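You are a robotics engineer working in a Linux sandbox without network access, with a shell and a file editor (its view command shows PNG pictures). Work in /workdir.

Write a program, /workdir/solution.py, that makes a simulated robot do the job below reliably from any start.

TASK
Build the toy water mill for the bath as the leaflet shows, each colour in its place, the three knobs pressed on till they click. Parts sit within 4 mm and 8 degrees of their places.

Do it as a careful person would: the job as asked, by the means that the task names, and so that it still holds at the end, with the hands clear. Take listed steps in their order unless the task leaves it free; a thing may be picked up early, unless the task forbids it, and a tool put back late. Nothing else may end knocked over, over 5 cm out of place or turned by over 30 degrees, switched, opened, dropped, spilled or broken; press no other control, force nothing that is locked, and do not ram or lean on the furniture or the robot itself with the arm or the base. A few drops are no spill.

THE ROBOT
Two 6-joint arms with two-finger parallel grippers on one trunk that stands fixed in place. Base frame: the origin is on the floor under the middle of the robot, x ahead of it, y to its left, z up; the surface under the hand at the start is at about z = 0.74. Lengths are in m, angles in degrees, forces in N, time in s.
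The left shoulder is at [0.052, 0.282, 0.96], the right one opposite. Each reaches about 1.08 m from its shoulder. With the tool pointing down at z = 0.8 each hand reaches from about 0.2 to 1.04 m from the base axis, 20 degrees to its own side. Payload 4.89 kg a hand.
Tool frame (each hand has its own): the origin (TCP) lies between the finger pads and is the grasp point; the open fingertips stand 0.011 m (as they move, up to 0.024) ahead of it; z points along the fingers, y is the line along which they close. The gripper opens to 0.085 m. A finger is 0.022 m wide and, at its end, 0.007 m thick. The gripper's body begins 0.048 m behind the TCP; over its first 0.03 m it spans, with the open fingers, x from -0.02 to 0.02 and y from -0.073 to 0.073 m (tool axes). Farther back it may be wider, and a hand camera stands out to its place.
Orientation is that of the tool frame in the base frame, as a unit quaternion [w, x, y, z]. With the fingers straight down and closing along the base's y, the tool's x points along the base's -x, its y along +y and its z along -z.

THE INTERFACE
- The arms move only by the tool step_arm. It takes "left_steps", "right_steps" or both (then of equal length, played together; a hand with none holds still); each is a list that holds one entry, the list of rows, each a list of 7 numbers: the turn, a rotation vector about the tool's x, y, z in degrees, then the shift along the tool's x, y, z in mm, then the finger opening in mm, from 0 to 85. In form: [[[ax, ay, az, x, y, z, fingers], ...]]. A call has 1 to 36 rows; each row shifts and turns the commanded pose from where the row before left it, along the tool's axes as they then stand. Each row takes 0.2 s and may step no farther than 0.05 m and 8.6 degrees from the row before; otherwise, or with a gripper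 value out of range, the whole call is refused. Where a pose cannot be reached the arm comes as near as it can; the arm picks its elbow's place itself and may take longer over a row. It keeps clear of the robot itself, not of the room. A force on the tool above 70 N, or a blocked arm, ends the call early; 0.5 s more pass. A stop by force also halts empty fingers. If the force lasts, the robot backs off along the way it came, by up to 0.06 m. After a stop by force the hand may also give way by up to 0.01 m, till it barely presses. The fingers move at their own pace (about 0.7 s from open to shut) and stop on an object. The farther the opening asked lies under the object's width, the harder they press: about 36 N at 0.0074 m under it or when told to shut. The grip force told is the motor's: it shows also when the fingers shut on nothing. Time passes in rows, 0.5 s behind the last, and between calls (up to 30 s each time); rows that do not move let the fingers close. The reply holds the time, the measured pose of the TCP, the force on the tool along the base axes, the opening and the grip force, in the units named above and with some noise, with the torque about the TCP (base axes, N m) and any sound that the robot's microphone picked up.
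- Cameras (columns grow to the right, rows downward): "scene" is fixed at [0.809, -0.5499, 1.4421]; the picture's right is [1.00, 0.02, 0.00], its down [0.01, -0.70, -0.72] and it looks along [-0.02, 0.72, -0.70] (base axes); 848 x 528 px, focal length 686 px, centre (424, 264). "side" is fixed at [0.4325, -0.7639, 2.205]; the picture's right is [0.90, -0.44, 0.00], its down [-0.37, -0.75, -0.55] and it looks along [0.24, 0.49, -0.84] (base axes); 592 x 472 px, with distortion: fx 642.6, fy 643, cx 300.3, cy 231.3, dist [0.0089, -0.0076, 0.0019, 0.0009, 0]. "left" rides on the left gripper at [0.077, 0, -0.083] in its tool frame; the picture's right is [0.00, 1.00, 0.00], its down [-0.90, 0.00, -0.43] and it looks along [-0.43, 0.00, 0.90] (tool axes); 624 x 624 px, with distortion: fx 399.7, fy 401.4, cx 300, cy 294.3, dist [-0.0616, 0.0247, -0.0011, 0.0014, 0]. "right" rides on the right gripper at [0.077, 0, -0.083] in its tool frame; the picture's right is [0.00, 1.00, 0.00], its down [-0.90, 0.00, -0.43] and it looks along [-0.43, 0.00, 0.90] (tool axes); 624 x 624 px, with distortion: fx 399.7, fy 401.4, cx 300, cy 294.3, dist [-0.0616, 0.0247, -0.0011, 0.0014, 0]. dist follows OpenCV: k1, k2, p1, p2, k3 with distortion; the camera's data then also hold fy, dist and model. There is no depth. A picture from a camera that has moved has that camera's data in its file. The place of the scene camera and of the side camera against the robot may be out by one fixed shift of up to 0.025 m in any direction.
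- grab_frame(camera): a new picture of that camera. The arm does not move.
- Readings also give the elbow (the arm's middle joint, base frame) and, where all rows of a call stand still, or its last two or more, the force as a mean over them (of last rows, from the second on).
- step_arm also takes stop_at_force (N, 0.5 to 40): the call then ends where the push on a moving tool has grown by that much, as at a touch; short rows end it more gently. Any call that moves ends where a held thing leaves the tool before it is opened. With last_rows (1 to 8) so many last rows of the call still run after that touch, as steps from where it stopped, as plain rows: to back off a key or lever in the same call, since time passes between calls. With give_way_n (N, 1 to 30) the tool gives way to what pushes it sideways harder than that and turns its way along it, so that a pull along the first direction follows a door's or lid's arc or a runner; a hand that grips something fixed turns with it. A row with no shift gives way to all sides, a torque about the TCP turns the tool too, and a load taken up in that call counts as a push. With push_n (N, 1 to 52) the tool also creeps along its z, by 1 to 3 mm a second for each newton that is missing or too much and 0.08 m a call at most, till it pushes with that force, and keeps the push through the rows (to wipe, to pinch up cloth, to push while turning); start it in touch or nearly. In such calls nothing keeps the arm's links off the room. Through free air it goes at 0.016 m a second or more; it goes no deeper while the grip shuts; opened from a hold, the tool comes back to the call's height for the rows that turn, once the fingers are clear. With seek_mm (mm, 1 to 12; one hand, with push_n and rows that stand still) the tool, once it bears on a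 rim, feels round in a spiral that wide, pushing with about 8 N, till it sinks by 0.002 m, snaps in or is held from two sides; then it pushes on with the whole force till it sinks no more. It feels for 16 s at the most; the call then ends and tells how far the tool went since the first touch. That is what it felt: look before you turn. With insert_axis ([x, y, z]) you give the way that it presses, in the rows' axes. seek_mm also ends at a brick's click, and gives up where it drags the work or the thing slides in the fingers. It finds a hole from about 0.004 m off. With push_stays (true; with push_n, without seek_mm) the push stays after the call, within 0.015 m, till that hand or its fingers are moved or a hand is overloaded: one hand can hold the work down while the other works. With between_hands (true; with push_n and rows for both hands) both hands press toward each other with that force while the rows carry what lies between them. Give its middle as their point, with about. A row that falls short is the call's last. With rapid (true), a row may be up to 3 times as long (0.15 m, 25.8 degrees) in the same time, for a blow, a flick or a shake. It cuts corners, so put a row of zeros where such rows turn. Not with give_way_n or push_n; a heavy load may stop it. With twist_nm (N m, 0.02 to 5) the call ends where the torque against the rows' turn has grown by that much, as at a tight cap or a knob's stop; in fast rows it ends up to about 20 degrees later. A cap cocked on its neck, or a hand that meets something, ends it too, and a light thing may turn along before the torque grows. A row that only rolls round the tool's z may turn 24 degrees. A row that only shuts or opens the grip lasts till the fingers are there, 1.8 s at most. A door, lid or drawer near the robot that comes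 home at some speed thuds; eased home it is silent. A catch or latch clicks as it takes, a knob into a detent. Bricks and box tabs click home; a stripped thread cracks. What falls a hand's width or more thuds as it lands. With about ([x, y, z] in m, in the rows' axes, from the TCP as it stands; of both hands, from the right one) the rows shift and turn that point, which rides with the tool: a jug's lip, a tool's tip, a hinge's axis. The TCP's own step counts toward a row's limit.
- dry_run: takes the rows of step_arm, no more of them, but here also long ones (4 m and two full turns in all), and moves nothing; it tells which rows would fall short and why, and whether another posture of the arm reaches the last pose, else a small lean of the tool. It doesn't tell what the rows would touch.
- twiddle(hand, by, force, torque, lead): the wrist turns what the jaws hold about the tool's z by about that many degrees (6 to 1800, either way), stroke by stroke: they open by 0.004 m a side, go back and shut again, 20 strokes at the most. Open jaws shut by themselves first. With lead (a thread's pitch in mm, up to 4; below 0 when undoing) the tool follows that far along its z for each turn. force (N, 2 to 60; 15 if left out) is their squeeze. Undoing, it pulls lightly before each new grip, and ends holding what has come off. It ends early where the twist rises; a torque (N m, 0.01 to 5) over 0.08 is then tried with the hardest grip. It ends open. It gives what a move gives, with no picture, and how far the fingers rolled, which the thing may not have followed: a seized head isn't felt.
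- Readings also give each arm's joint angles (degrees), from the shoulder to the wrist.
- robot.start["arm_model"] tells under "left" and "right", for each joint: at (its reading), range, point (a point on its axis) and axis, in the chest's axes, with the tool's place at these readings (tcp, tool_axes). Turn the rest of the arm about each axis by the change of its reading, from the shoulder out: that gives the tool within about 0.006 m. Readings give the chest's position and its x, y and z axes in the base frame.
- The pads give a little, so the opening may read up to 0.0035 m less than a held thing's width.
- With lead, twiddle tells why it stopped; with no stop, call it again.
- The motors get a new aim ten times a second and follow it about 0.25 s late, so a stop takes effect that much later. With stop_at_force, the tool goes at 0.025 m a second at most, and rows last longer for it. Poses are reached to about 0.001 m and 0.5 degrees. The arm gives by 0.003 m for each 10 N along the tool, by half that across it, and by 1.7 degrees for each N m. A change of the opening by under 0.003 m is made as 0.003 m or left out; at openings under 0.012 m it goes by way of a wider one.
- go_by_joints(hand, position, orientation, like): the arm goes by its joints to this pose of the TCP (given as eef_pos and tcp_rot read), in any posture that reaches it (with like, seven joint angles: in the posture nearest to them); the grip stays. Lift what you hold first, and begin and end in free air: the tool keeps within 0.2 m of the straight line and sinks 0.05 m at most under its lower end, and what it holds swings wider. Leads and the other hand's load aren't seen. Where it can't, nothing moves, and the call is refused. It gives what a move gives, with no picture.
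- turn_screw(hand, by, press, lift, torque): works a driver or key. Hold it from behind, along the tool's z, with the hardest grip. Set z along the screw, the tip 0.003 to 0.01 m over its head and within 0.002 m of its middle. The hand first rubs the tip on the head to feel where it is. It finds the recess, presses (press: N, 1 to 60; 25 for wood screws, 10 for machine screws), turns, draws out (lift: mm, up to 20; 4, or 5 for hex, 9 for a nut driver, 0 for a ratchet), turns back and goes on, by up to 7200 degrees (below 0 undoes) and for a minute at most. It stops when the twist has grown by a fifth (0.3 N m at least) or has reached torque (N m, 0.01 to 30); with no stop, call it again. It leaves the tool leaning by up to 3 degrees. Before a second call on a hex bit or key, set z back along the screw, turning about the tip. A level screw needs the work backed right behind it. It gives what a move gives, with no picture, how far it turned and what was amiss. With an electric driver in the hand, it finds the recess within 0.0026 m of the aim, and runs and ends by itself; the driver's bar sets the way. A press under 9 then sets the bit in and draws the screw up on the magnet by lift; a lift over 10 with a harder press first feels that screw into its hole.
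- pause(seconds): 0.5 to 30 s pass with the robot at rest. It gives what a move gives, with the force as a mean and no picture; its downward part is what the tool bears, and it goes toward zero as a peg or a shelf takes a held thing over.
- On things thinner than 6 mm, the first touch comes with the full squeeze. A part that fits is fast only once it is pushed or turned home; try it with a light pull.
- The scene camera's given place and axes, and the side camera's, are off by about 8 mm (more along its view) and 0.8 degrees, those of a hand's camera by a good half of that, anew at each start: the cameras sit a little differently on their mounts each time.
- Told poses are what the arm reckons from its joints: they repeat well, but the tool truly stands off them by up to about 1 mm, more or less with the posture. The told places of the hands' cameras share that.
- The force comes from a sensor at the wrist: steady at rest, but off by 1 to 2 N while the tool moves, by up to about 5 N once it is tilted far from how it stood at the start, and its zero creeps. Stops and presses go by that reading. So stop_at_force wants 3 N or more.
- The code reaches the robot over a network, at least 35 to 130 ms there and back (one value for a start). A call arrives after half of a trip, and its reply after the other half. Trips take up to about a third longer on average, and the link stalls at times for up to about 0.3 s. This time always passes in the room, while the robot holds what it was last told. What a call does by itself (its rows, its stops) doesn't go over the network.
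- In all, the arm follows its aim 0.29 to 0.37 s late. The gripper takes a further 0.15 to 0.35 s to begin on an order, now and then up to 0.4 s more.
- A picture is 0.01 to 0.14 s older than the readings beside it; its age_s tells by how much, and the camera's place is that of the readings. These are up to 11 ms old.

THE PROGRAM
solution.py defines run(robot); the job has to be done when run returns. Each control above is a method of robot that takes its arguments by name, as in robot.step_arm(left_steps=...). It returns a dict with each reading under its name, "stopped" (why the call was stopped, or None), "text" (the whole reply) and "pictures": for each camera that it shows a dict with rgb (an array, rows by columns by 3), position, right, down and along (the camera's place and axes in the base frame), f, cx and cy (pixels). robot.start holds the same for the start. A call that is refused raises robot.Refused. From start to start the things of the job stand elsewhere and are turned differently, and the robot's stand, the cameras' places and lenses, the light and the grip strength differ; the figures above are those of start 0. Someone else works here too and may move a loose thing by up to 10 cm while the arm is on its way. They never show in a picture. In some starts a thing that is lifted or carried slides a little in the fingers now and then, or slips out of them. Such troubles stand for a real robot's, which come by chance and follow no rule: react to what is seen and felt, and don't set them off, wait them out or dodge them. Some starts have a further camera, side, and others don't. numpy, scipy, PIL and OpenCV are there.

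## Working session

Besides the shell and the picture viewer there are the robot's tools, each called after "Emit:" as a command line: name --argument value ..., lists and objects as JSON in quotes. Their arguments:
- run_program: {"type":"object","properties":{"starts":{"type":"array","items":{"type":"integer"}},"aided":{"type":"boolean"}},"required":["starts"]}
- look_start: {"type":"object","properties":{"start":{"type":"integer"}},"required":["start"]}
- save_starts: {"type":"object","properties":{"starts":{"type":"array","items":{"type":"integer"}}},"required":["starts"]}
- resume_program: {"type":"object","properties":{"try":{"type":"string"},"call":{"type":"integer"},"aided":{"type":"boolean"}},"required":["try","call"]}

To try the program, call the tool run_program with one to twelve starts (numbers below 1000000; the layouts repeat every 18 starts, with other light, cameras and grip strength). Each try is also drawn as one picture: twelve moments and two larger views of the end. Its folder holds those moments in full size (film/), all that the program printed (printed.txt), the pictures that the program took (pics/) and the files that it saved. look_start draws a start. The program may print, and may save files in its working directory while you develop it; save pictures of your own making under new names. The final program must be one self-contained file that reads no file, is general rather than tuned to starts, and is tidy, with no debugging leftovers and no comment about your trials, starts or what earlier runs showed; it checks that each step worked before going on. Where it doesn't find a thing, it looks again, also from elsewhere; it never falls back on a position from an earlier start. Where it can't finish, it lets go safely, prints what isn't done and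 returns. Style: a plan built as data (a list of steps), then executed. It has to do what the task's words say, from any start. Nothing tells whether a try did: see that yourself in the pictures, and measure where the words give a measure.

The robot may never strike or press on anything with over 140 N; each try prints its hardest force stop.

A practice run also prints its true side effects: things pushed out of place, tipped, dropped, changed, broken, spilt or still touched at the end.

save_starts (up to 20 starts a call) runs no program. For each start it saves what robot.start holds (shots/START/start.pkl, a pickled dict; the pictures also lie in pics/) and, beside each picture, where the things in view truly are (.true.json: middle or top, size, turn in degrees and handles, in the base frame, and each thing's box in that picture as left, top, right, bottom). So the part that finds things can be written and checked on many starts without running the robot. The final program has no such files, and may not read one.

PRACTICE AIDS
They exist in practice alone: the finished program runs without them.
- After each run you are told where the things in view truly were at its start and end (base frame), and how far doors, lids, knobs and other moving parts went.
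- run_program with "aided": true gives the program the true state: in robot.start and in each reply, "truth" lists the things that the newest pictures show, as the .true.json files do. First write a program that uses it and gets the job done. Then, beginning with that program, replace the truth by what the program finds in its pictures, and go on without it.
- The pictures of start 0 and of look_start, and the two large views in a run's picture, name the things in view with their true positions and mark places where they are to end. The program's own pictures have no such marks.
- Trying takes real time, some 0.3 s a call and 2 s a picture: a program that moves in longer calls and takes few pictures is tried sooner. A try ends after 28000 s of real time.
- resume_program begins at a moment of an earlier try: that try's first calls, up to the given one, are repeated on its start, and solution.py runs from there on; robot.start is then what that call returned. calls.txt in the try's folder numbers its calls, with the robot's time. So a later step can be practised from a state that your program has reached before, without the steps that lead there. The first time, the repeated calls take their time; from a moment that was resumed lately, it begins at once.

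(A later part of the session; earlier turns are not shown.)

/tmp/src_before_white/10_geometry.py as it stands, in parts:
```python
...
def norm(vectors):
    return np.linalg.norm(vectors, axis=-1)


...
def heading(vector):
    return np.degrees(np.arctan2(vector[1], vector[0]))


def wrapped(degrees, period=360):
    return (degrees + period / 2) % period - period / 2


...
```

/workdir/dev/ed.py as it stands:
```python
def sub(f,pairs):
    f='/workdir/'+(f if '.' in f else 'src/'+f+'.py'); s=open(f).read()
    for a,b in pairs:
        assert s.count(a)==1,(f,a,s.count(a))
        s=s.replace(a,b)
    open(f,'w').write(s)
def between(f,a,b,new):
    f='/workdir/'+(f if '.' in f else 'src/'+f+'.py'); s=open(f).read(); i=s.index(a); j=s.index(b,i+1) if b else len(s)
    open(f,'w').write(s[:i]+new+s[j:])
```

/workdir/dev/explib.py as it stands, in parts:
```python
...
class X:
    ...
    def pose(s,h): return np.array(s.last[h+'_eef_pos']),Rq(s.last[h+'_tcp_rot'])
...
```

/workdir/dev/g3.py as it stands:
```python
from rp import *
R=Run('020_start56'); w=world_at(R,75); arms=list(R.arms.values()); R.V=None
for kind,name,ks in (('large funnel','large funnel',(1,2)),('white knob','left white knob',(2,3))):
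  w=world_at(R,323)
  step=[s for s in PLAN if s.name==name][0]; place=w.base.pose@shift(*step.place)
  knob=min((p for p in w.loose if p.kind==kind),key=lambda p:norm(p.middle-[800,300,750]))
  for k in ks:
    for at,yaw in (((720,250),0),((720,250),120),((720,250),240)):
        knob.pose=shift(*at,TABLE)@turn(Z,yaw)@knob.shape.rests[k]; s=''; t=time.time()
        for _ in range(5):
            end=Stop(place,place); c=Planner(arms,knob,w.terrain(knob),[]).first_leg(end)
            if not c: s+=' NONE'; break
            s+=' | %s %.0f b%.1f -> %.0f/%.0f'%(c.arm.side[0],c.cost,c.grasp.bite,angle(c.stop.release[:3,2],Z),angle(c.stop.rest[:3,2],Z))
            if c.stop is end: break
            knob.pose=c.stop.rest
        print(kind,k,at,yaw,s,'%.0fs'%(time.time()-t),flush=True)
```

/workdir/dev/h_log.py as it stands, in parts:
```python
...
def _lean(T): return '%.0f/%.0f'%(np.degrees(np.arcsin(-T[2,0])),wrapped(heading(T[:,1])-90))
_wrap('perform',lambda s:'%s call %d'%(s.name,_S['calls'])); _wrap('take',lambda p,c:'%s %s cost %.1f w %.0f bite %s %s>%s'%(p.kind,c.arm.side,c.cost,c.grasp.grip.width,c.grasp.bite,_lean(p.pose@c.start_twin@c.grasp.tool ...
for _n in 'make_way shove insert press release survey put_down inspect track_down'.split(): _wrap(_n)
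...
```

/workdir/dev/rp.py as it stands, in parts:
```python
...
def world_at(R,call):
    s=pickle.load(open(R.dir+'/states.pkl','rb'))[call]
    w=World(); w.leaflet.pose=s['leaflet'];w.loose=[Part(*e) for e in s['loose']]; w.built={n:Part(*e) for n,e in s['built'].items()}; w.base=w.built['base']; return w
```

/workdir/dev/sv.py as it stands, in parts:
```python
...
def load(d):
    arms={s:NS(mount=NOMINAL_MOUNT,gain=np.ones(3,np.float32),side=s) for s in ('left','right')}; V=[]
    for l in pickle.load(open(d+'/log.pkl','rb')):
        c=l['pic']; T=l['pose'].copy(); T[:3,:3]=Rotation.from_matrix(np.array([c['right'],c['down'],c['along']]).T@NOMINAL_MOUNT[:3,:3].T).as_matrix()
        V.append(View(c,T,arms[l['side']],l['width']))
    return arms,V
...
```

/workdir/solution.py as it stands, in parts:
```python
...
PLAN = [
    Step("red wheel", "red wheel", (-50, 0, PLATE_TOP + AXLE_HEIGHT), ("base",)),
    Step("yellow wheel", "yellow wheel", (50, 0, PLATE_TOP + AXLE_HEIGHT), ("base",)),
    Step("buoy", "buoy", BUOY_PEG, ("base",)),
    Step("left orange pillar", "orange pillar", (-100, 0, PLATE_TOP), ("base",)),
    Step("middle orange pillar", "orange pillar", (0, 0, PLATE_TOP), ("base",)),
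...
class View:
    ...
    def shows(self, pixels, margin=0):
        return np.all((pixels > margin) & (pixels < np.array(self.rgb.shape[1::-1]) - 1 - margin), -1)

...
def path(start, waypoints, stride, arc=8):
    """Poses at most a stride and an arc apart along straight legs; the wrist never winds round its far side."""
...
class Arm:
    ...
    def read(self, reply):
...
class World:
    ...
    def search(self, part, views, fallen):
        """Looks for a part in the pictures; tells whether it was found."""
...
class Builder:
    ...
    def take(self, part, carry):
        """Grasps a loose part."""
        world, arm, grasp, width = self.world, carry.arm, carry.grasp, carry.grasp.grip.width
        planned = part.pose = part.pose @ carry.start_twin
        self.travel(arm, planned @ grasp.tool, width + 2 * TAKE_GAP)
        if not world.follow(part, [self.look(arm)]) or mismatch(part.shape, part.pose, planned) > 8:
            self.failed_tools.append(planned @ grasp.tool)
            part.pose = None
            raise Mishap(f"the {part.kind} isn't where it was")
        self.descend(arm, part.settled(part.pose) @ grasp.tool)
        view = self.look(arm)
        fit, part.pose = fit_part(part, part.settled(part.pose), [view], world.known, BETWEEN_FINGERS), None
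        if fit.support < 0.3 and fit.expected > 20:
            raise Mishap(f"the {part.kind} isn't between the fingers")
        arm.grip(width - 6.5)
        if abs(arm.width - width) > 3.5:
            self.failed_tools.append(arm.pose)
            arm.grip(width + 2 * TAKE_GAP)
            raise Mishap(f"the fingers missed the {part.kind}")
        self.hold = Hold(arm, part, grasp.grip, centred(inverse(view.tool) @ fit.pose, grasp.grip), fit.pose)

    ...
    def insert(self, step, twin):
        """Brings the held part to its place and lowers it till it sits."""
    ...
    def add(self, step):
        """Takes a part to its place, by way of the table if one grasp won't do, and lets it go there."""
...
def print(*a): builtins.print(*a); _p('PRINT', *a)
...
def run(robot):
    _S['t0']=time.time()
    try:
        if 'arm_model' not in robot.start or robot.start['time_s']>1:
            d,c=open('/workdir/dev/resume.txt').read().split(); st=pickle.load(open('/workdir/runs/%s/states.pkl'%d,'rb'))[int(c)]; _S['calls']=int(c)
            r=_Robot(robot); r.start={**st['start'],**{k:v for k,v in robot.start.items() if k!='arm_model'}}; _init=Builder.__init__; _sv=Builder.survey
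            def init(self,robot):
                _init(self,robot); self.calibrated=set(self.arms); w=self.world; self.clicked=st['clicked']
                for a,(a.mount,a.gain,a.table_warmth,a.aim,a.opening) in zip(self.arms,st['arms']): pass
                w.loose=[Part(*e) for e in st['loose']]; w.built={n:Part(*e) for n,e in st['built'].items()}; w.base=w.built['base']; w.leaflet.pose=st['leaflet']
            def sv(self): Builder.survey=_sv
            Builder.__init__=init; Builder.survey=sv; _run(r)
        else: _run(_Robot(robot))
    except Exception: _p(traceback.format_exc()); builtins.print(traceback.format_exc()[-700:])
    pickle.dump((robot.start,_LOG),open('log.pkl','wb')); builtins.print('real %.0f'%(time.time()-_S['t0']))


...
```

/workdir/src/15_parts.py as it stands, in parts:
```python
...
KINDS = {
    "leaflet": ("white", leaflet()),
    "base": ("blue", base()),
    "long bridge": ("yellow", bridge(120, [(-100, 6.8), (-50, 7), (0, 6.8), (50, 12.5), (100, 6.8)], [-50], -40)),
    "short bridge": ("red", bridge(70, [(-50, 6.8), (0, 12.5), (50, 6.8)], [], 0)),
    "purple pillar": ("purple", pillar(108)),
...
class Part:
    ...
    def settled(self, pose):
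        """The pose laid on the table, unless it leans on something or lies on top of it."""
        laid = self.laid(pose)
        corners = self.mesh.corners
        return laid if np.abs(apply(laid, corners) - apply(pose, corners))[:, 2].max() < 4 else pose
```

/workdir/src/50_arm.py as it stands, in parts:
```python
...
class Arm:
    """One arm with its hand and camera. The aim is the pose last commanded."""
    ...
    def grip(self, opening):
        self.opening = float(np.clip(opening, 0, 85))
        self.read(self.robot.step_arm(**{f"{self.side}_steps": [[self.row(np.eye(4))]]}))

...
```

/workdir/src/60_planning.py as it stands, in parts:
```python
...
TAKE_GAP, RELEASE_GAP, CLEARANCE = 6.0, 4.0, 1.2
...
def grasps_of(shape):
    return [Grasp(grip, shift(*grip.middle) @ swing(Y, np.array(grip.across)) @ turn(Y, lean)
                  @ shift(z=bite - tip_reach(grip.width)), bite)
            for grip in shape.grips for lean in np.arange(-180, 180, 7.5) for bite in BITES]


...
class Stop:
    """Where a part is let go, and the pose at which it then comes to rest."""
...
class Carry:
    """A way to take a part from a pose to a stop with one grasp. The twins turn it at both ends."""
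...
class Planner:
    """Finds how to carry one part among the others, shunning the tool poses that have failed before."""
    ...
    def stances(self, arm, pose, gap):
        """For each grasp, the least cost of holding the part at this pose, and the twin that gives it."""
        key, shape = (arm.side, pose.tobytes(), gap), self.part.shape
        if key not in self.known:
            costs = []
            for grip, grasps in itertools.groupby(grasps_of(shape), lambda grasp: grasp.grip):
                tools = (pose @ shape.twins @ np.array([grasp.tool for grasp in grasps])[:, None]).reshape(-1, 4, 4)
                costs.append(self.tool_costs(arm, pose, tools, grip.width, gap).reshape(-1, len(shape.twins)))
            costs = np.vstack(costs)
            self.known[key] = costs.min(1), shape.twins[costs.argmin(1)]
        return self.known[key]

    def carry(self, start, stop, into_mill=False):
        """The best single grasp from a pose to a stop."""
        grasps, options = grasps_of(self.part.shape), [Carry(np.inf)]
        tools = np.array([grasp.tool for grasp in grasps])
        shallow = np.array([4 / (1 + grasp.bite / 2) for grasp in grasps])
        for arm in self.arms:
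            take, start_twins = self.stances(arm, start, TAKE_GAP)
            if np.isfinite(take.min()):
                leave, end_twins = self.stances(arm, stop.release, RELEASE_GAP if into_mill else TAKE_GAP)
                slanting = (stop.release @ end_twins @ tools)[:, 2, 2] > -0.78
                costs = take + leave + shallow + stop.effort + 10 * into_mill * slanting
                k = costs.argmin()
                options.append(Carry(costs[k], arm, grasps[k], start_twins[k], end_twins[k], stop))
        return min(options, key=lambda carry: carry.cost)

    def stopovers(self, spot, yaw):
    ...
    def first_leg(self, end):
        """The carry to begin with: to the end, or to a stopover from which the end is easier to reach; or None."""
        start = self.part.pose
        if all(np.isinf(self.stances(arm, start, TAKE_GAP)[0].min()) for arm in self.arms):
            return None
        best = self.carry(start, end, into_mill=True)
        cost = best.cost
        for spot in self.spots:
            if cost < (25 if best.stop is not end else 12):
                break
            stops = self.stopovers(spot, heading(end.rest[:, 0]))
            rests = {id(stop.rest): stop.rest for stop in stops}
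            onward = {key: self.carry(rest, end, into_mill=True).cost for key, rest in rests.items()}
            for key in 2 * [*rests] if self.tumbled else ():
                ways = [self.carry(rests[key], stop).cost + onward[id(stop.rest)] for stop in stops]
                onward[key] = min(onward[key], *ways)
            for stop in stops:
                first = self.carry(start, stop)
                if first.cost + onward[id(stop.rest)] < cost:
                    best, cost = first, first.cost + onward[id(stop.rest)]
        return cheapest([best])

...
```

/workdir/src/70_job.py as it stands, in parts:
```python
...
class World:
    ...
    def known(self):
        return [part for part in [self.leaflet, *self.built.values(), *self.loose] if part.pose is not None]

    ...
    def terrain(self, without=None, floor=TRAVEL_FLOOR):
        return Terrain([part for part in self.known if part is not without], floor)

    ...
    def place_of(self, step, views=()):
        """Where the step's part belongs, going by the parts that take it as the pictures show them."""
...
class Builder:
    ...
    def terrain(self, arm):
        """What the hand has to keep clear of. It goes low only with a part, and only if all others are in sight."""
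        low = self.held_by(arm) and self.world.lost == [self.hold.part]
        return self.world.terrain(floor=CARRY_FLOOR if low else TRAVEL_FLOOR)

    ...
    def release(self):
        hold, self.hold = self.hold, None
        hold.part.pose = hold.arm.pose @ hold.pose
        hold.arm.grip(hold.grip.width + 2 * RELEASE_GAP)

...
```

View /workdir/view/a.png

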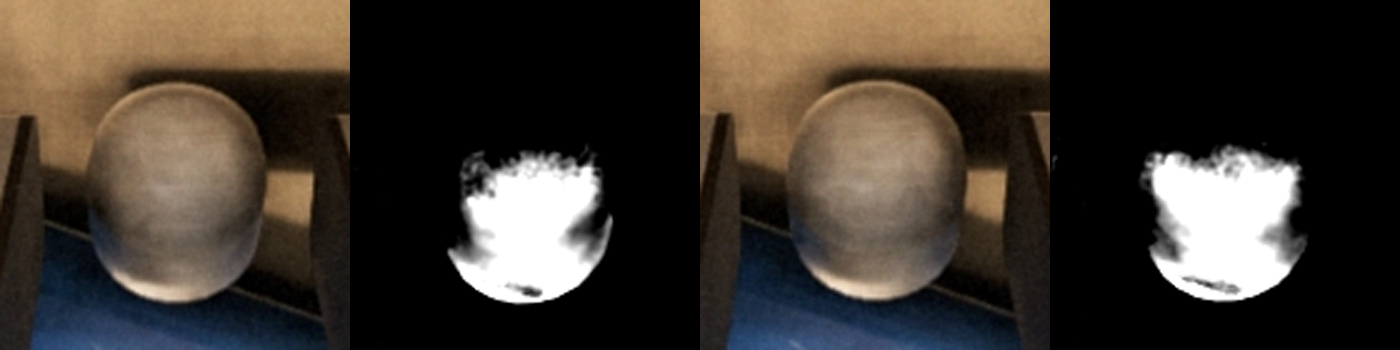

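```bash
cd /workdir; python3 - <<'E'
import sys; sys.path.insert(0,'/workdir/dev')
from ed import *
sub('70_job',[("""        if fit.support < 0.3 and fit.expected > 20:
            raise""","""        if fit.support < 0.15 and fit.expected > 20:
            self.failed_tools.append(arm.pose)
            raise""")])
E
python3 dev/build.py; python3 - <<'E'
import ast,re,collections
s=open('/workdir/solution.py').read(); t=ast.parse(s)
print('long lines',[i+1 for i,l in enumerate(s.split('\n')) if len(l)>120])
words=collections.Counter(re.findall(r'[A-Za-z_]\w*',s))
names=set()
for n in ast.walk(t):
    if isinstance(n,(ast.FunctionDef,ast.ClassDef)): names.add(n.name)
    if isinstance(n,ast.Name) and isinstance(n.ctx,ast.Store): names.add(n.id)
    if isinstance(n,ast.Attribute) and isinstance(n.ctx,ast.Store): names.add(n.attr)
    if isinstance(n,ast.alias): names.add(n.asname or n.name)
    if isinstance(n,ast.arg): names.add(n.arg)
print('used once',[n for n in names if words[n]<2])
for f in ast.walk(t):
    if isinstance(f,ast.FunctionDef):
        st={n.id for n in ast.walk(f) if isinstance(n,ast.Name) and isinstance(n.ctx,ast.Store)}|{a.arg for a in f.args.args}
        ld={n.id for n in ast.walk(f) if isinstance(n,ast.Name) and isinstance(n.ctx,ast.Load)}
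        if st-ld-{'_','self'}: print(f.name,st-ld-{'_','self'})
print([l for l in s.split('\n') if re.search(r'open\(|truth|pickle|start \d|trial|debug|TODO|print\(',l)])
E
head -30 solution.py; sed -n '/def look_at_mill/,/def calibrate(/p' solution.py; cat dev/build.py
```

```text
2136 lines
long lines []
used once ['__post_init__', 'run']
occupancy {'layer'}
['        hints = [self.place_of(step) for step in PLAN if step.kind == part.kind and self.is_open(step)]', '    def is_open(self, step):', '                print(f"Trouble: {trouble}")', '    print("Not done: " + ", ".join(missing) if missing else "The water mill is built.")']
import itertools
from collections import Counter
from contextlib import suppress
from dataclasses import dataclass
from functools import cached_property, lru_cache, partial

import cv2
import numpy as np
from scipy import ndimage
from scipy.spatial import ConvexHull, Delaunay, KDTree
from scipy.spatial.transform import Rotation

# ---------------------------------------------------------------------------------------------
# Geometry. Lengths are in mm, angles in degrees, poses are 4 x 4 matrices.
# ---------------------------------------------------------------------------------------------

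X, Y, Z = np.eye(3)


def shift(x=0.0, y=0.0, z=0.0):
    pose = np.eye(4)
    pose[:3, 3] = x, y, z
    return pose


def turn(axis, degrees=1.0):
    pose = np.eye(4)
    pose[:3, :3] = cv2.Rodrigues(np.radians(np.asarray(axis, float) * degrees))[0]
    return pose

    def look_at_mill(self, arm):
        """A picture that updates where the mill stands. A part that it misses is looked into, once for each step."""
        view, step = self.look(arm), self.next_step()
        self.world.follow_base([view])
        for part in self.world.absent([view]):
            if (step, part) not in self.doubts:
                self.doubts.add((step, part))
                raise Mishap(f"the mill's {part.kind} isn't seen")
        return view

    def look_from(self, lookouts):
        """Takes pictures from the lookouts that can be reached."""
        views = []
        for arm in self.arms:
            for pose, opening in lookouts[arm.side]:
                with suppress(Mishap):
                    self.travel(arm, pose, opening)
                    views.append(self.look(arm))
        return views

    def calibrate(self, views):
"""python3 dev/build.py [harness.py]: joins src/*.py (and a harness) into solution.py"""
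import glob, sys, os
os.chdir('/workdir')
s=''.join(open(f).read() for f in sorted(glob.glob('src/*.py')))
for f in sys.argv[1:]: s+='\n\n'+open(f).read()
compile(s,'solution.py','exec'); open('solution.py','w').write(s); print(s.count('\n'),'lines')
```

```bash
cd /workdir; python3 - <<'E'
p='/workdir/src/10_geometry.py'; s=open(p).read()
s='''"""Builds the toy water mill as its leaflet shows.

PLAN lists the leaflet's steps. The hands' cameras find the parts by fitting models of them to the pictures. Each
part is grasped, lowered into its place by touch and checked there; each knob is pressed till its click is heard.
After any trouble the table is looked over again, and the work goes on from the first step that isn't done.
"""

'''+s
open(p,'w').write(s)
E
python3 dev/build.py; cp solution.py dev/final_candidate.py; python3 -c "import solution; print(len(solution.PLAN))"; rm -rf __pycache__; free -m; df -h /workdir | tail -1
```

```text
2143 lines
18
               total        used        free      shared  buff/cache   available
Mem:            3984         374        3399          13         451        3609
Swap:              0           0           0
/dev/vda        252G   14G   68G  18% /
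```

Emit:
run_program --starts '[68,69,70,71,72,73]'

```text
start 68: the program ran to its end; ended at 712 s after 329 calls; force stops 0; side effects: none; picture: runs/022_start68/film.png
truly, at the start (base frame, m): water mill base middle [0.872, 0.157, 0.768], turned -90.0 degrees; orange mill pillar middle [0.869, 0.376, 0.789], turned -81.0 degrees; green mill pillar middle [0.905, -0.063, 0.786], turned -104.0 degrees; orange mill pillar middle [0.902, 0.328, 0.789], turned -70.0 degrees; green mill pillar middle [0.843, -0.048, 0.786], turned -109.0 degrees; purple mill pillar middle [0.924, 0.424, 0.794], turned -123.0 degrees; red paddle wheel middle [0.845, 0.474, 0.766], turned -99.0 degrees; yellow paddle wheel middle [0.675, 0.342, 0.766], turned -102.0 degrees; pink paddle wheel middle [0.845, -0.177, 0.766], turned -98.0 degrees; long mill bridge middle [0.67, 0.148, 0.765], turned -80.0 degrees; short mill bridge middle [0.652, -0.067, 0.744], turned -88.0 degrees; mill spinner middle [0.763, -0.032, 0.747], turned -87.0 degrees; small mill funnel middle [0.76, -0.11, 0.758], turned -100.0 degrees; large mill funnel middle [0.761, 0.344, 0.762], turned -95.0 degrees; mill sieve middle [0.709, 0.465, 0.753], turned -85.0 degrees; toy buoy middle [0.749, 0.051, 0.763], turned -89.0 degrees
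truly, at the end (base frame, m): water mill base middle [0.872, 0.158, 0.768], turned -90.0 degrees; orange mill pillar middle [0.872, 0.158, 0.803], turned -145.0 degrees; green mill pillar middle [0.872, 0.158, 0.882], turned -136.0 degrees; orange mill pillar middle [0.872, 0.257, 0.803], turned -136.0 degrees; green mill pillar middle [0.872, 0.257, 0.882], turned -28.0 degrees; purple mill pillar middle [0.872, 0.058, 0.808], turned 151.0 degrees; red paddle wheel middle [0.873, 0.208, 0.788], turned -90.0 degrees; yellow paddle wheel middle [0.873, 0.108, 0.788], turned -90.0 degrees; pink paddle wheel middle [0.872, 0.208, 0.87], turned -90.0 degrees; long mill bridge middle [0.873, 0.158, 0.853], turned -90.0 degrees; short mill bridge middle [0.873, 0.208, 0.914], turned -90.0 degrees; mill spinner middle [0.872, 0.058, 0.843], turned -90.0 degrees; small mill funnel middle [0.872, 0.107, 0.846], turned -130.0 degrees; large mill funnel middle [0.872, 0.208, 0.932], turned -139.0 degrees; mill sieve middle [0.872, 0.209, 0.957], turned -102.0 degrees; toy buoy middle [0.828, 0.07, 0.778], turned -100.0 degrees
The water mill is built.

start 69: the program ran to its end; ended at 764 s after 346 calls; force stops 0; side effects: none; picture: runs/022_start69/film.png
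truly, at the start (base frame, m): water mill base middle [0.87, 0.153, 0.768], turned -97.0 degrees; orange mill pillar middle [0.865, 0.327, 0.789], turned -76.0 degrees; green mill pillar middle [0.938, -0.042, 0.786], turned -120.0 degrees; orange mill pillar middle [0.923, 0.354, 0.789], turned -87.0 degrees; green mill pillar middle [0.894, -0.023, 0.786], turned -107.0 degrees; purple mill pillar middle [0.866, 0.394, 0.794], turned -130.0 degrees; red paddle wheel middle [0.822, 0.464, 0.766], turned -98.0 degrees; yellow paddle wheel middle [0.681, 0.315, 0.766], turned -102.0 degrees; pink paddle wheel middle [0.95, -0.108, 0.766], turned -94.0 degrees; long mill bridge middle [0.666, 0.14, 0.765], turned -82.0 degrees; short mill bridge middle [0.696, -0.104, 0.744], turned -95.0 degrees; mill spinner middle [0.795, -0.063, 0.747], turned -93.0 degrees; small mill funnel middle [0.772, -0.139, 0.758], turned -73.0 degrees; large mill funnel middle [0.797, 0.372, 0.762], turned -66.0 degrees; mill sieve middle [0.656, 0.414, 0.753], turned -70.0 degrees; toy buoy middle [0.752, 0.029, 0.763], turned -104.0 degrees
truly, at the end (base frame, m): water mill base middle [0.87, 0.152, 0.768], turned -97.0 degrees; orange mill pillar middle [0.882, 0.251, 0.803], turned -122.0 degrees; green mill pillar middle [0.869, 0.153, 0.882], turned -176.0 degrees; orange mill pillar middle [0.869, 0.153, 0.803], turned -163.0 degrees; green mill pillar middle [0.882, 0.251, 0.882], turned -26.0 degrees; purple mill pillar middle [0.858, 0.053, 0.808], turned 145.0 degrees; red paddle wheel middle [0.875, 0.202, 0.788], turned -97.0 degrees; yellow paddle wheel middle [0.864, 0.102, 0.788], turned -97.0 degrees; pink paddle wheel middle [0.876, 0.202, 0.87], turned -97.0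 degrees; long mill bridge middle [0.87, 0.152, 0.853], turned -97.0 degrees; short mill bridge middle [0.876, 0.202, 0.914], turned 82.0 degrees; mill spinner middle [0.857, 0.053, 0.843], turned -97.0 degrees; small mill funnel middle [0.864, 0.102, 0.846], turned -113.0 degrees; large mill funnel middle [0.876, 0.202, 0.932], turned -19.0 degrees; mill sieve middle [0.876, 0.202, 0.957], turned -97.0 degrees; toy buoy middle [0.815, 0.07, 0.778], turned -148.0 degrees
The water mill is built.

start 70: the program ran to its end; ended at 742 s after 338 calls; force stops 0; side effects: none; picture: runs/022_start70/film.png
truly, at the start (base frame, m): water mill base middle [0.899, 0.157, 0.768], turned -84.0 degrees; orange mill pillar middle [0.852, 0.341, 0.789], turned -126.0 degrees; green mill pillar middle [0.928, -0.018, 0.786], turned -118.0 degrees; orange mill pillar middle [0.92, 0.332, 0.789], turned -95.0 degrees; green mill pillar middle [0.855, -0.028, 0.786], turned -99.0 degrees; purple mill pillar middle [0.945, 0.383, 0.794], turned -59.0 degrees; red paddle wheel middle [0.807, 0.438, 0.766], turned -78.0 degrees; yellow paddle wheel middle [0.678, 0.336, 0.766], turned -78.0 degrees; pink paddle wheel middle [0.983, -0.158, 0.766], turned -112.0 degrees; long mill bridge middle [0.65, 0.127, 0.765], turned -87.0 degrees; short mill bridge middle [0.67, -0.095, 0.744], turned -89.0 degrees; mill spinner middle [0.758, -0.048, 0.747], turned -89.0 degrees; small mill funnel middle [0.818, -0.126, 0.758], turned -123.0 degrees; large mill funnel middle [0.766, 0.349, 0.762], turned -106.0 degrees; mill sieve middle [0.675, 0.446, 0.753], turned -111.0 degrees; toy buoy middle [0.772, 0.073, 0.763], turned -88.0 degrees
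truly, at the end (base frame, m): water mill base middle [0.899, 0.156, 0.768], turned -85.0 degrees; orange mill pillar middle [0.899, 0.157, 0.803], turned -180.0 degrees; green mill pillar middle [0.89, 0.256, 0.882], turned -127.0 degrees; orange mill pillar middle [0.89, 0.256, 0.803], turned -178.0 degrees; green mill pillar middle [0.899, 0.157, 0.882], turned -118.0 degrees; purple mill pillar middle [0.908, 0.057, 0.808], turned -119.0 degrees; red paddle wheel middle [0.894, 0.206, 0.788], turned -84.0 degrees; yellow paddle wheel middle [0.904, 0.106, 0.788], turned -85.0 degrees; pink paddle wheel middle [0.895, 0.206, 0.87], turned -85.0 degrees; long mill bridge middle [0.899, 0.156, 0.853], turned -85.0 degrees; short mill bridge middle [0.894, 0.207, 0.914], turned -85.0 degrees; mill spinner middle [0.908, 0.056, 0.843], turned -85.0 degrees; small mill funnel middle [0.904, 0.106, 0.846], turned -149.0 degrees; large mill funnel middle [0.894, 0.207, 0.932], turned -172.0 degrees; mill sieve middle [0.893, 0.207, 0.957], turned -144.0 degrees; toy buoy middle [0.863, 0.065, 0.778], turned -97.0 degrees
The water mill is built.

start 71: the program ran to its end; ended at 780 s after 351 calls; force stops 0; side effects: none; picture: runs/022_start71/film.png
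truly, at the start (base frame, m): water mill base middle [0.86, 0.158, 0.768], turned -91.0 degrees; orange mill pillar middle [0.871, 0.33, 0.789], turned -113.0 degrees; green mill pillar middle [0.91, -0.028, 0.786], turned -77.0 degrees; orange mill pillar middle [0.994, 0.353, 0.789], turned -125.0 degrees; green mill pillar middle [0.86, -0.037, 0.786], turned -75.0 degrees; purple mill pillar middle [0.936, 0.401, 0.794], turned -120.0 degrees; red paddle wheel middle [0.822, 0.436, 0.766], turned -88.0 degrees; yellow paddle wheel middle [0.687, 0.35, 0.766], turned -103.0 degrees; pink paddle wheel middle [0.903, -0.12, 0.766], turned -89.0 degrees; long mill bridge middle [0.656, 0.174, 0.765], turned -93.0 degrees; short mill bridge middle [0.694, -0.108, 0.744], turned -87.0 degrees; mill spinner middle [0.74, 0.018, 0.747], turned -98.0 degrees; small mill funnel middle [0.781, -0.137, 0.758], turned -91.0 degrees; large mill funnel middle [0.784, 0.351, 0.762], turned -84.0 degrees; mill sieve middle [0.681, 0.446, 0.753], turned -55.0 degrees; toy buoy middle [0.717, 0.127, 0.763], turned -86.0 degrees
truly, at the end (base frame, m): water mill base middle [0.86, 0.159, 0.768], turned -91.0 degrees; orange mill pillar middle [0.861, 0.259, 0.803], turned -165.0 degrees; green mill pillar middle [0.861, 0.259, 0.882], turned -106.0 degrees; orange mill pillar middle [0.86, 0.159, 0.803], turned 173.0 degrees; green mill pillar middle [0.86, 0.159, 0.882], turned -107.0 degrees; purple mill pillar middle [0.859, 0.059, 0.808], turned 179.0 degrees; red paddle wheel middle [0.86, 0.209, 0.788], turned -91.0 degrees; yellow paddle wheel middle [0.859, 0.109, 0.788], turned -91.0 degrees; pink paddle wheel middle [0.861, 0.208, 0.87], turned -90.0 degrees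; long mill bridge middle [0.86, 0.159, 0.853], turned -90.0 degrees; short mill bridge middle [0.861, 0.209, 0.914], turned -91.0 degrees; mill spinner middle [0.859, 0.058, 0.843], turned -90.0 degrees; small mill funnel middle [0.86, 0.108, 0.846], turned -112.0 degrees; large mill funnel middle [0.861, 0.21, 0.932], turned -146.0 degrees; mill sieve middle [0.861, 0.21, 0.957], turned -78.0 degrees; toy buoy middle [0.815, 0.072, 0.778], turned -70.0 degrees
Trouble: the red wheel isn't between the fingers
The water mill is built.

start 72: the program ran to its end; ended at 763 s after 338 calls; force stops 0; side effects: none; picture: runs/022_start72/film.png
truly, at the start (base frame, m): water mill base middle [0.853, 0.146, 0.768], turned -90.0 degrees; orange mill pillar middle [0.851, 0.35, 0.789], turned -66.0 degrees; green mill pillar middle [0.94, -0.03, 0.786], turned -74.0 degrees; orange mill pillar middle [0.953, 0.3, 0.789], turned -78.0 degrees; green mill pillar middle [0.884, -0.067, 0.786], turned -88.0 degrees; purple mill pillar middle [0.932, 0.388, 0.794], turned -98.0 degrees; red paddle wheel middle [0.799, 0.481, 0.766], turned -112.0 degrees; yellow paddle wheel middle [0.665, 0.347, 0.766], turned -59.0 degrees; pink paddle wheel middle [0.93, -0.156, 0.766], turned -97.0 degrees; long mill bridge middle [0.664, 0.147, 0.765], turned -79.0 degrees; short mill bridge middle [0.675, -0.113, 0.744], turned -89.0 degrees; mill spinner middle [0.752, -0.044, 0.747], turned -77.0 degrees; small mill funnel middle [0.769, -0.127, 0.758], turned -69.0 degrees; large mill funnel middle [0.78, 0.344, 0.762], turned -96.0 degrees; mill sieve middle [0.691, 0.439, 0.753], turned -93.0 degrees; toy buoy middle [0.75, 0.068, 0.763], turned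 -80.0 degrees
truly, at the end (base frame, m): water mill base middle [0.852, 0.146, 0.768], turned -90.0 degrees; orange mill pillar middle [0.851, 0.246, 0.803], turned -110.0 degrees; green mill pillar middle [0.851, 0.246, 0.882], turned -103.0 degrees; orange mill pillar middle [0.852, 0.146, 0.803], turned -135.0 degrees; green mill pillar middle [0.852, 0.147, 0.882], turned -133.0 degrees; purple mill pillar middle [0.853, 0.046, 0.808], turned -171.0 degrees; red paddle wheel middle [0.852, 0.195, 0.788], turned -90.0 degrees; yellow paddle wheel middle [0.853, 0.095, 0.788], turned -90.0 degrees; pink paddle wheel middle [0.853, 0.195, 0.87], turned -90.0 degrees; long mill bridge middle [0.853, 0.146, 0.853], turned -90.0 degrees; short mill bridge middle [0.852, 0.196, 0.914], turned -90.0 degrees; mill spinner middle [0.853, 0.046, 0.843], turned -90.0 degrees; small mill funnel middle [0.853, 0.095, 0.846], turned -106.0 degrees; large mill funnel middle [0.852, 0.197, 0.932], turned -158.0 degrees; mill sieve middle [0.851, 0.197, 0.957], turned -112.0 degrees; toy buoy middle [0.809, 0.057, 0.778], turned -56.0 degrees
The water mill is built.

start 73: the program ran to its end; ended at 733 s after 333 calls; force stops 0; side effects: none; picture: runs/022_start73/film.png
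truly, at the start (base frame, m): water mill base middle [0.884, 0.16, 0.768], turned -89.0 degrees; orange mill pillar middle [0.873, 0.326, 0.789], turned -97.0 degrees; green mill pillar middle [0.935, -0.021, 0.786], turned -117.0 degrees; orange mill pillar middle [0.99, 0.356, 0.789], turned -73.0 degrees; green mill pillar middle [0.83, -0.038, 0.786], turned -103.0 degrees; purple mill pillar middle [0.888, 0.442, 0.794], turned -60.0 degrees; red paddle wheel middle [0.786, 0.461, 0.766], turned -85.0 degrees; yellow paddle wheel middle [0.653, 0.339, 0.766], turned -100.0 degrees; pink paddle wheel middle [0.917, -0.095, 0.766], turned -108.0 degrees; long mill bridge middle [0.665, 0.158, 0.765], turned -83.0 degrees; short mill bridge middle [0.681, -0.072, 0.744], turned -105.0 degrees; mill spinner middle [0.767, -0.03, 0.747], turned -91.0 degrees; small mill funnel middle [0.824, -0.15, 0.758], turned -73.0 degrees; large mill funnel middle [0.787, 0.352, 0.762], turned -70.0 degrees; mill sieve middle [0.652, 0.439, 0.753], turned -56.0 degrees; toy buoy middle [0.787, 0.053, 0.763], turned -96.0 degrees
truly, at the end (base frame, m): water mill base middle [0.883, 0.161, 0.768], turned -89.0 degrees; orange mill pillar middle [0.881, 0.261, 0.803], turned -156.0 degrees; green mill pillar middle [0.882, 0.261, 0.882], turned -118.0 degrees; orange mill pillar middle [0.883, 0.161, 0.803], turned -137.0 degrees; green mill pillar middle [0.883, 0.161, 0.882], turned -141.0 degrees; purple mill pillar middle [0.884, 0.061, 0.808], turned -151.0 degrees; red paddle wheel middle [0.881, 0.21, 0.788], turned -89.0 degrees; yellow paddle wheel middle [0.883, 0.11, 0.788], turned -89.0 degrees; pink paddle wheel middle [0.882, 0.211, 0.87], turned -89.0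 degrees; long mill bridge middle [0.883, 0.161, 0.853], turned -89.0 degrees; short mill bridge middle [0.882, 0.211, 0.914], turned -89.0 degrees; mill spinner middle [0.885, 0.06, 0.843], turned -89.0 degrees; small mill funnel middle [0.884, 0.111, 0.846], turned -102.0 degrees; large mill funnel middle [0.881, 0.211, 0.932], turned -135.0 degrees; mill sieve middle [0.881, 0.211, 0.957], turned -68.0 degrees; toy buoy middle [0.84, 0.072, 0.778], turned -51.0 degrees
The water mill is built.
```

```bash
cd /workdir; grep -h -E "TAKE (short bridge|.* wheel|spinner)" runs/01[79]*/out.txt runs/02[01]*/out.txt | awk '{print $(NF-2), $2, $3}' | python3 -c "
import sys,re,collections
c=collections.Counter()
for l in sys.stdin:
    m=re.match(r'-?\d+/(-?\d+)>-?\d+/(-?\d+) (.*)',l); d=abs(int(m[1])-int(m[2])); c[m[3].replace('left','').replace('right',''),d>100]+=1
print(sorted(c.items()))"; ls runs/022_start69 runs/022_start69/film; python3 - <<'E'
import cv2,numpy as np
ims=[cv2.imread('/workdir/runs/022_start%d/film.png'%s) for s in range(68,74)]
ims=[cv2.resize(i[640:940,200:520],None,fx=1.5,fy=1.5) for i in ims]
cv2.imwrite('/workdir/view/a.png',np.vstack([np.hstack(ims[:3]),np.hstack(ims[3:])]))
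E
```

```text
[(('pink wheel', False), 46), (('red wheel', False), 27), (('red wheel', True), 4), (('short bridge', False), 33), (('short bridge', True), 1), (('spinner ', False), 29), (('yellow wheel', False), 30)]
runs/022_start69:
calls.txt
film
film.png
pics
printed.txt
solution.py

runs/022_start69/film:
00_0s.png
01_25s.png
02_86s.png
03_117s.png
04_159s.png
05_204s.png
06_258s.png
07_325s.png
08_415s.png
09_517s.png
10_640s.png
11_764s.png
```

View /workdir/runs/022_start69/film.png

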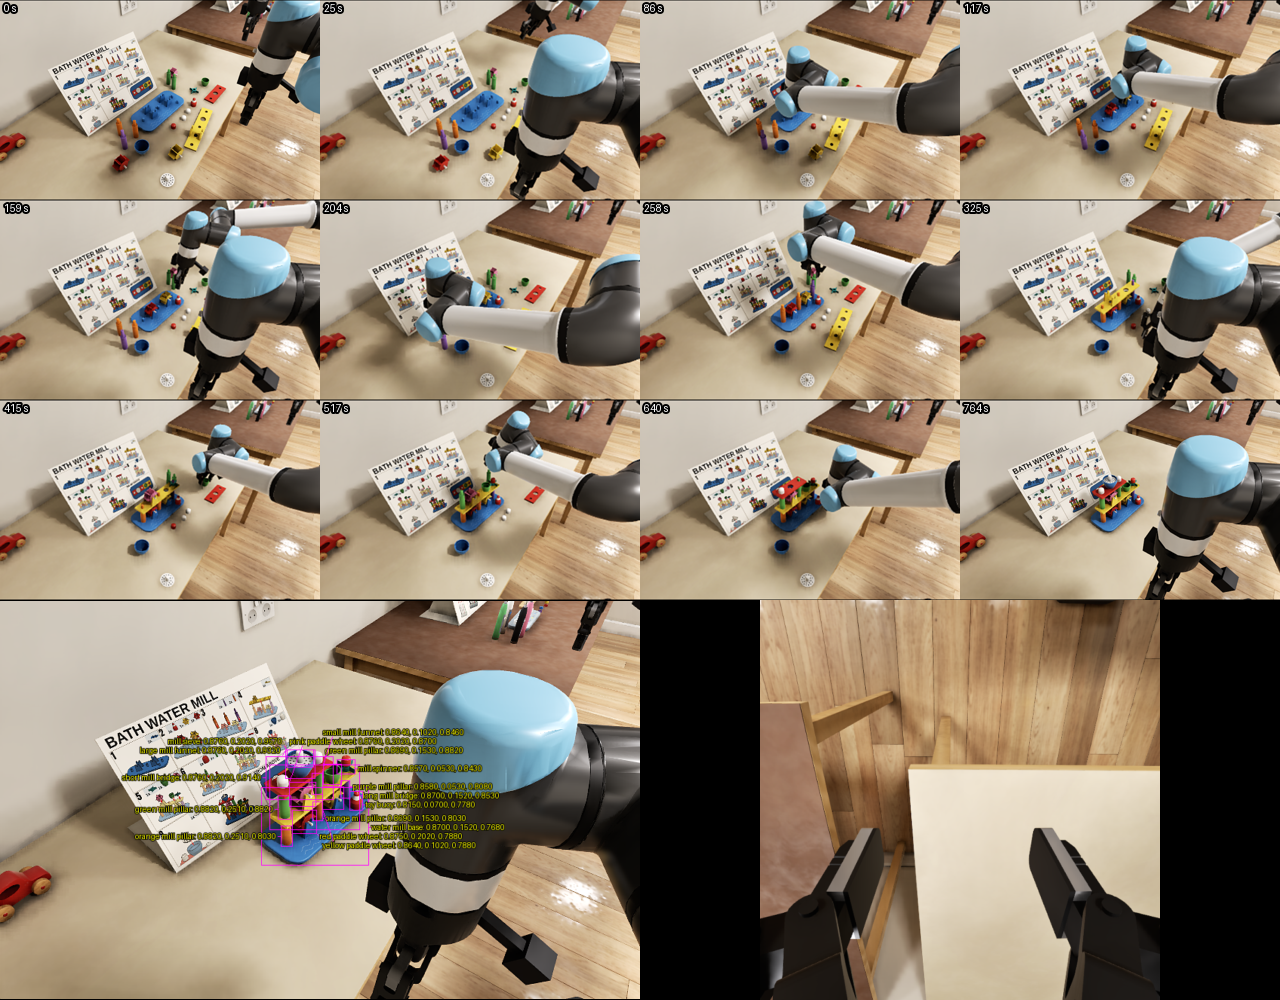

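```bash
cd /workdir; python3 - <<'E'
import sys; sys.path.insert(0,'/workdir/dev')
from ed import *
sub('60_planning',[('''        """For each grasp, the least cost of holding the part at this pose, and the twin that gives it."""
''','''        """For each grasp and each of the part's twins, the cost of holding it at this pose."""
'''),('''            costs = np.vstack(costs)
            self.known[key] = costs.min(1), shape.twins[costs.argmin(1)]
''','''            self.known[key] = np.vstack(costs)
'''),('''        """The best single grasp from a pose to a stop."""
        grasps, options = grasps_of(self.part.shape), [Carry(np.inf)]
        tools = np.array([grasp.tool for grasp in grasps])
        shallow = np.array([4 / (1 + grasp.bite / 2) for grasp in grasps])
        for arm in self.arms:
            take, start_twins = self.stances(arm, start, TAKE_GAP)
            if np.isfinite(take.min()):
                leave, end_twins = self.stances(arm, stop.release, RELEASE_GAP if into_mill else TAKE_GAP)
                slanting = (stop.release @ end_twins @ tools)[:, 2, 2] > -0.78
                costs = take + leave + shallow + stop.effort + 10 * into_mill * slanting
                k = costs.argmin()
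                options.append(Carry(costs[k], arm, grasps[k], start_twins[k], end_twins[k], stop))
        return min(options, key=lambda carry: carry.cost)
''','''        """The best single grasp from a pose to a stop. A part that isn't round is turned no more than need be."""
        shape, options = self.part.shape, [Carry(np.inf)]
        grasps, twins = grasps_of(shape), shape.twins
        before, after = ((pose @ twins)[:, :3, :3] for pose in (start, stop.release))
        turning = 0 if shape.turned else 1.5 - 0.5 * np.einsum("sij,tij->st", before, after)
        slanting = np.array([grasp.tool[:3, 2] for grasp in grasps]) @ after[:, 2].T > -0.78
        shallow = np.array([[4 / (1 + grasp.bite / 2)] for grasp in grasps])
        for arm in self.arms:
            take = self.stances(arm, start, TAKE_GAP) + shallow
            live = np.flatnonzero(np.isfinite(take.min(1)))
            if len(live):
                leave = self.stances(arm, stop.release, RELEASE_GAP if into_mill else TAKE_GAP)
                costs = take[live, :, None] + (leave + 10 * into_mill * slanting)[live, None] + turning
                k, first, last = np.unravel_index(costs.argmin(), costs.shape)
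                options.append(Carry(costs.min() + stop.effort, arm, grasps[live[k]], twins[first], twins[last], stop))
        return min(options, key=lambda carry: carry.cost)
'''),("self.stances(arm, start, TAKE_GAP)[0].min()","self.stances(arm, start, TAKE_GAP).min()")])
E
cd dev; cat > g5.py <<'E'
from rp import *
import re,glob
def lean(T): return '%.0f/%.0f'%(np.degrees(np.arcsin(-T[2,0])),wrapped(heading(T[:,1])-90))
for d in sorted(glob.glob('../runs/019_start4*')+glob.glob('../runs/021*')+glob.glob('../runs/017_start4[01]')):
    S=pickle.load(open(d+'/states.pkl','rb')); L=open(d+'/out.txt').read().split('\n')
    for i,l in enumerate(L):
        m=re.match(r'PERFORM (.*) call (\d+)',l)
        if not m or not L[i+1].startswith('TAKE') or int(m[2]) not in S: continue
        step=[s for s in PLAN if s.name==m[1]][0]
        if KINDS[step.kind][1].turned and 'start4' in d: continue
        st=S[int(m[2])]; w=world_at(NS(dir=d),int(m[2])); arms=[Arm(NS(start=st['start']),k) for k in ('left','right')]
        place=w.place_of(step); ps=[p for p in w.loose if p.kind==step.kind and p.pose is not None]
        p=min(ps,key=lambda p:norm(p.middle-place[:3,3])); p.pose=p.settled(p.pose)
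        if (p.pose@p.shape.twins)[:,2,2].max()<.98 and p.shape.turned: continue
        c=Planner(arms,p,w.terrain(p),[]).first_leg(Stop(place,place))
        if not c: print(d,m[1],'NONE',L[i+1]); continue
        new='%s cost %.1f w %.0f bite %s %s>%s'%(c.arm.side,c.cost,c.grasp.grip.width,c.grasp.bite,lean(p.pose@c.start_twin@c.grasp.tool),lean(c.stop.release@c.end_twin@c.grasp.tool))
        old=re.search(r'((left|right) cost.*) real',L[i+1])[1]
        f=lambda s:re.sub(r'cost \S+','',s).replace('-0/','0/').replace('/-0','/0')
        if f(old)!=f(new): print(d[8:],m[1],'|',old,'|',new,flush=True)
E
timeout 570 python3 g5.py
```

```text
019_start47 pink wheel | right cost 3.5 w 58 bite 16 7/26>8/-6 | right cost 3.7 w 58 bite 16 7/26>7/-6
019_start48 spinner | left cost 2.3 w 52 bite 2.5 15/-56>15/2 | left cost 2.6 w 52 bite 2.5 15/34>15/2
021_start30 spinner | left cost 2.3 w 52 bite 2.5 15/-56>15/2 | left cost 2.6 w 52 bite 2.5 15/34>15/2
```

```bash
cd /workdir/dev; grep -E "TAKE (short bridge|red wheel)" ../runs/01[79]*/out.txt ../runs/02[01]*/out.txt | python3 -c "
import sys,re
for l in sys.stdin:
    m=re.search(r'-?\d+/(-?\d+)>-?\d+/(-?\d+)',l)
    if abs(int(m[1])-int(m[2]))>100: print(l.strip())"; sed -i "s#^for d in .*#for d in ['../runs/'+a for a in sys.argv[1:]]:#; s#if KINDS\[step.kind\]\[1\].turned and 'start4' in d: continue#if KINDS[step.kind][1].turned: continue#" g5.py; timeout 500 python3 g5.py 020_start56 020_start59 020_start60 020_start64 019_start50 019_start51 019_start52 019_start53 019_start54 019_start55 017_start20 017_start37 017_start39 017_start42 017_start43; timeout 300 python3 g3.py
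```

```text
../runs/017_start20/out.txt:TAKE red wheel left cost 2.4 w 33 bite 4 0/65>-0/-90 real 95
../runs/017_start42/out.txt:TAKE red wheel left cost 2.5 w 33 bite 4 0/74>0/-89 real 103
../runs/019_start51/out.txt:TAKE short bridge left cost 3.1 w 50 bite 2.5 -0/-94>-0/83 real 699
../runs/020_start56/out.txt:TAKE red wheel left cost 2.4 w 33 bite 4 0/65>-0/-90 real 636
../runs/020_start60/out.txt:TAKE red wheel left cost 2.5 w 33 bite 4 0/74>0/-89 real 640
020_start56 red wheel | left cost 2.4 w 33 bite 4 0/65>-0/-90 | left cost 2.7 w 33 bite 4 0/65>0/90
020_start60 red wheel | left cost 2.5 w 33 bite 4 0/74>0/-89 | left cost 2.8 w 33 bite 4 0/74>-0/91
019_start51 short bridge | left cost 3.1 w 50 bite 2.5 -0/-94>-0/83 | left cost 3.1 w 50 bite 2.5 -0/-94>0/-97
017_start20 red wheel | left cost 2.4 w 33 bite 4 0/65>-0/-90 | left cost 2.7 w 33 bite 4 0/65>0/90
017_start20 long bridge | left cost 3.6 w 50 bite 2.5 -0/79>0/90 | left cost 3.4 w 50 bite 2.5 0/-101>-0/-90
017_start20 long bridge | left cost 11.6 w 50 bite 2.5 -0/80>0/90 | left cost 3.4 w 50 bite 2.5 0/-100>-0/-90
017_start42 red wheel | left cost 2.5 w 33 bite 4 0/74>0/-89 | left cost 2.8 w 33 bite 4 0/74>-0/91
017_start43 pink wheel | right cost 3.6 w 58 bite 16 8/26>8/3 | right cost 3.7 w 58 bite 16 8/26>7/3
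large funnel 1 (720, 250) 0  | l 6 b16.0 -> 0/0 4s
large funnel 1 (720, 250) 120  | l 8 b12.0 -> 0/0 1s
large funnel 1 (720, 250) 240  | l 6 b12.0 -> 0/0 1s
large funnel 2 (720, 250) 0  | r 18 b1.0 -> 114/64 | l 6 b16.0 -> 0/0 10s
large funnel 2 (720, 250) 120  | r 18 b1.0 -> 114/64 | l 6 b16.0 -> 0/0 10s
large funnel 2 (720, 250) 240  | r 18 b1.0 -> 114/64 | l 6 b16.0 -> 0/0 10s
white knob 2 (720, 250) 0  | l 11 b2.5 -> 90/90 | r 16 b2.5 -> 35/0 | l 1 b7.0 -> 0/0 31s
white knob 2 (720, 250) 120  | l 12 b4.0 -> 105/90 | l 15 b4.0 -> 35/0 | l 1 b7.0 -> 0/0 29s
white knob 2 (720, 250) 240  | l 11 b2.5 -> 90/90 | l 15 b4.0 -> 35/0 | l 1 b7.0 -> 0/0 29s
white knob 3 (720, 250) 0  | l 14 b2.5 -> 115/90 | l 15 b4.0 -> 35/0 | l 1 b7.0 -> 0/0 30s
white knob 3 (720, 250) 120  | l 14 b2.5 -> 115/90 | l 15 b4.0 -> 35/0 | l 1 b7.0 -> 0/0 29s
white knob 3 (720, 250) 240  | l 14 b2.5 -> 115/90 | l 15 b4.0 -> 35/0 | l 1 b7.0 -> 0/0 31s
```

```bash
cd /workdir; python3 dev/build.py; cp solution.py dev/final_candidate.py; awk 'length>120' solution.py | wc -l; grep -c -E "harness|pickle|truth" solution.py; pgrep -af python | head
```

```text
2145 lines
0
0
```

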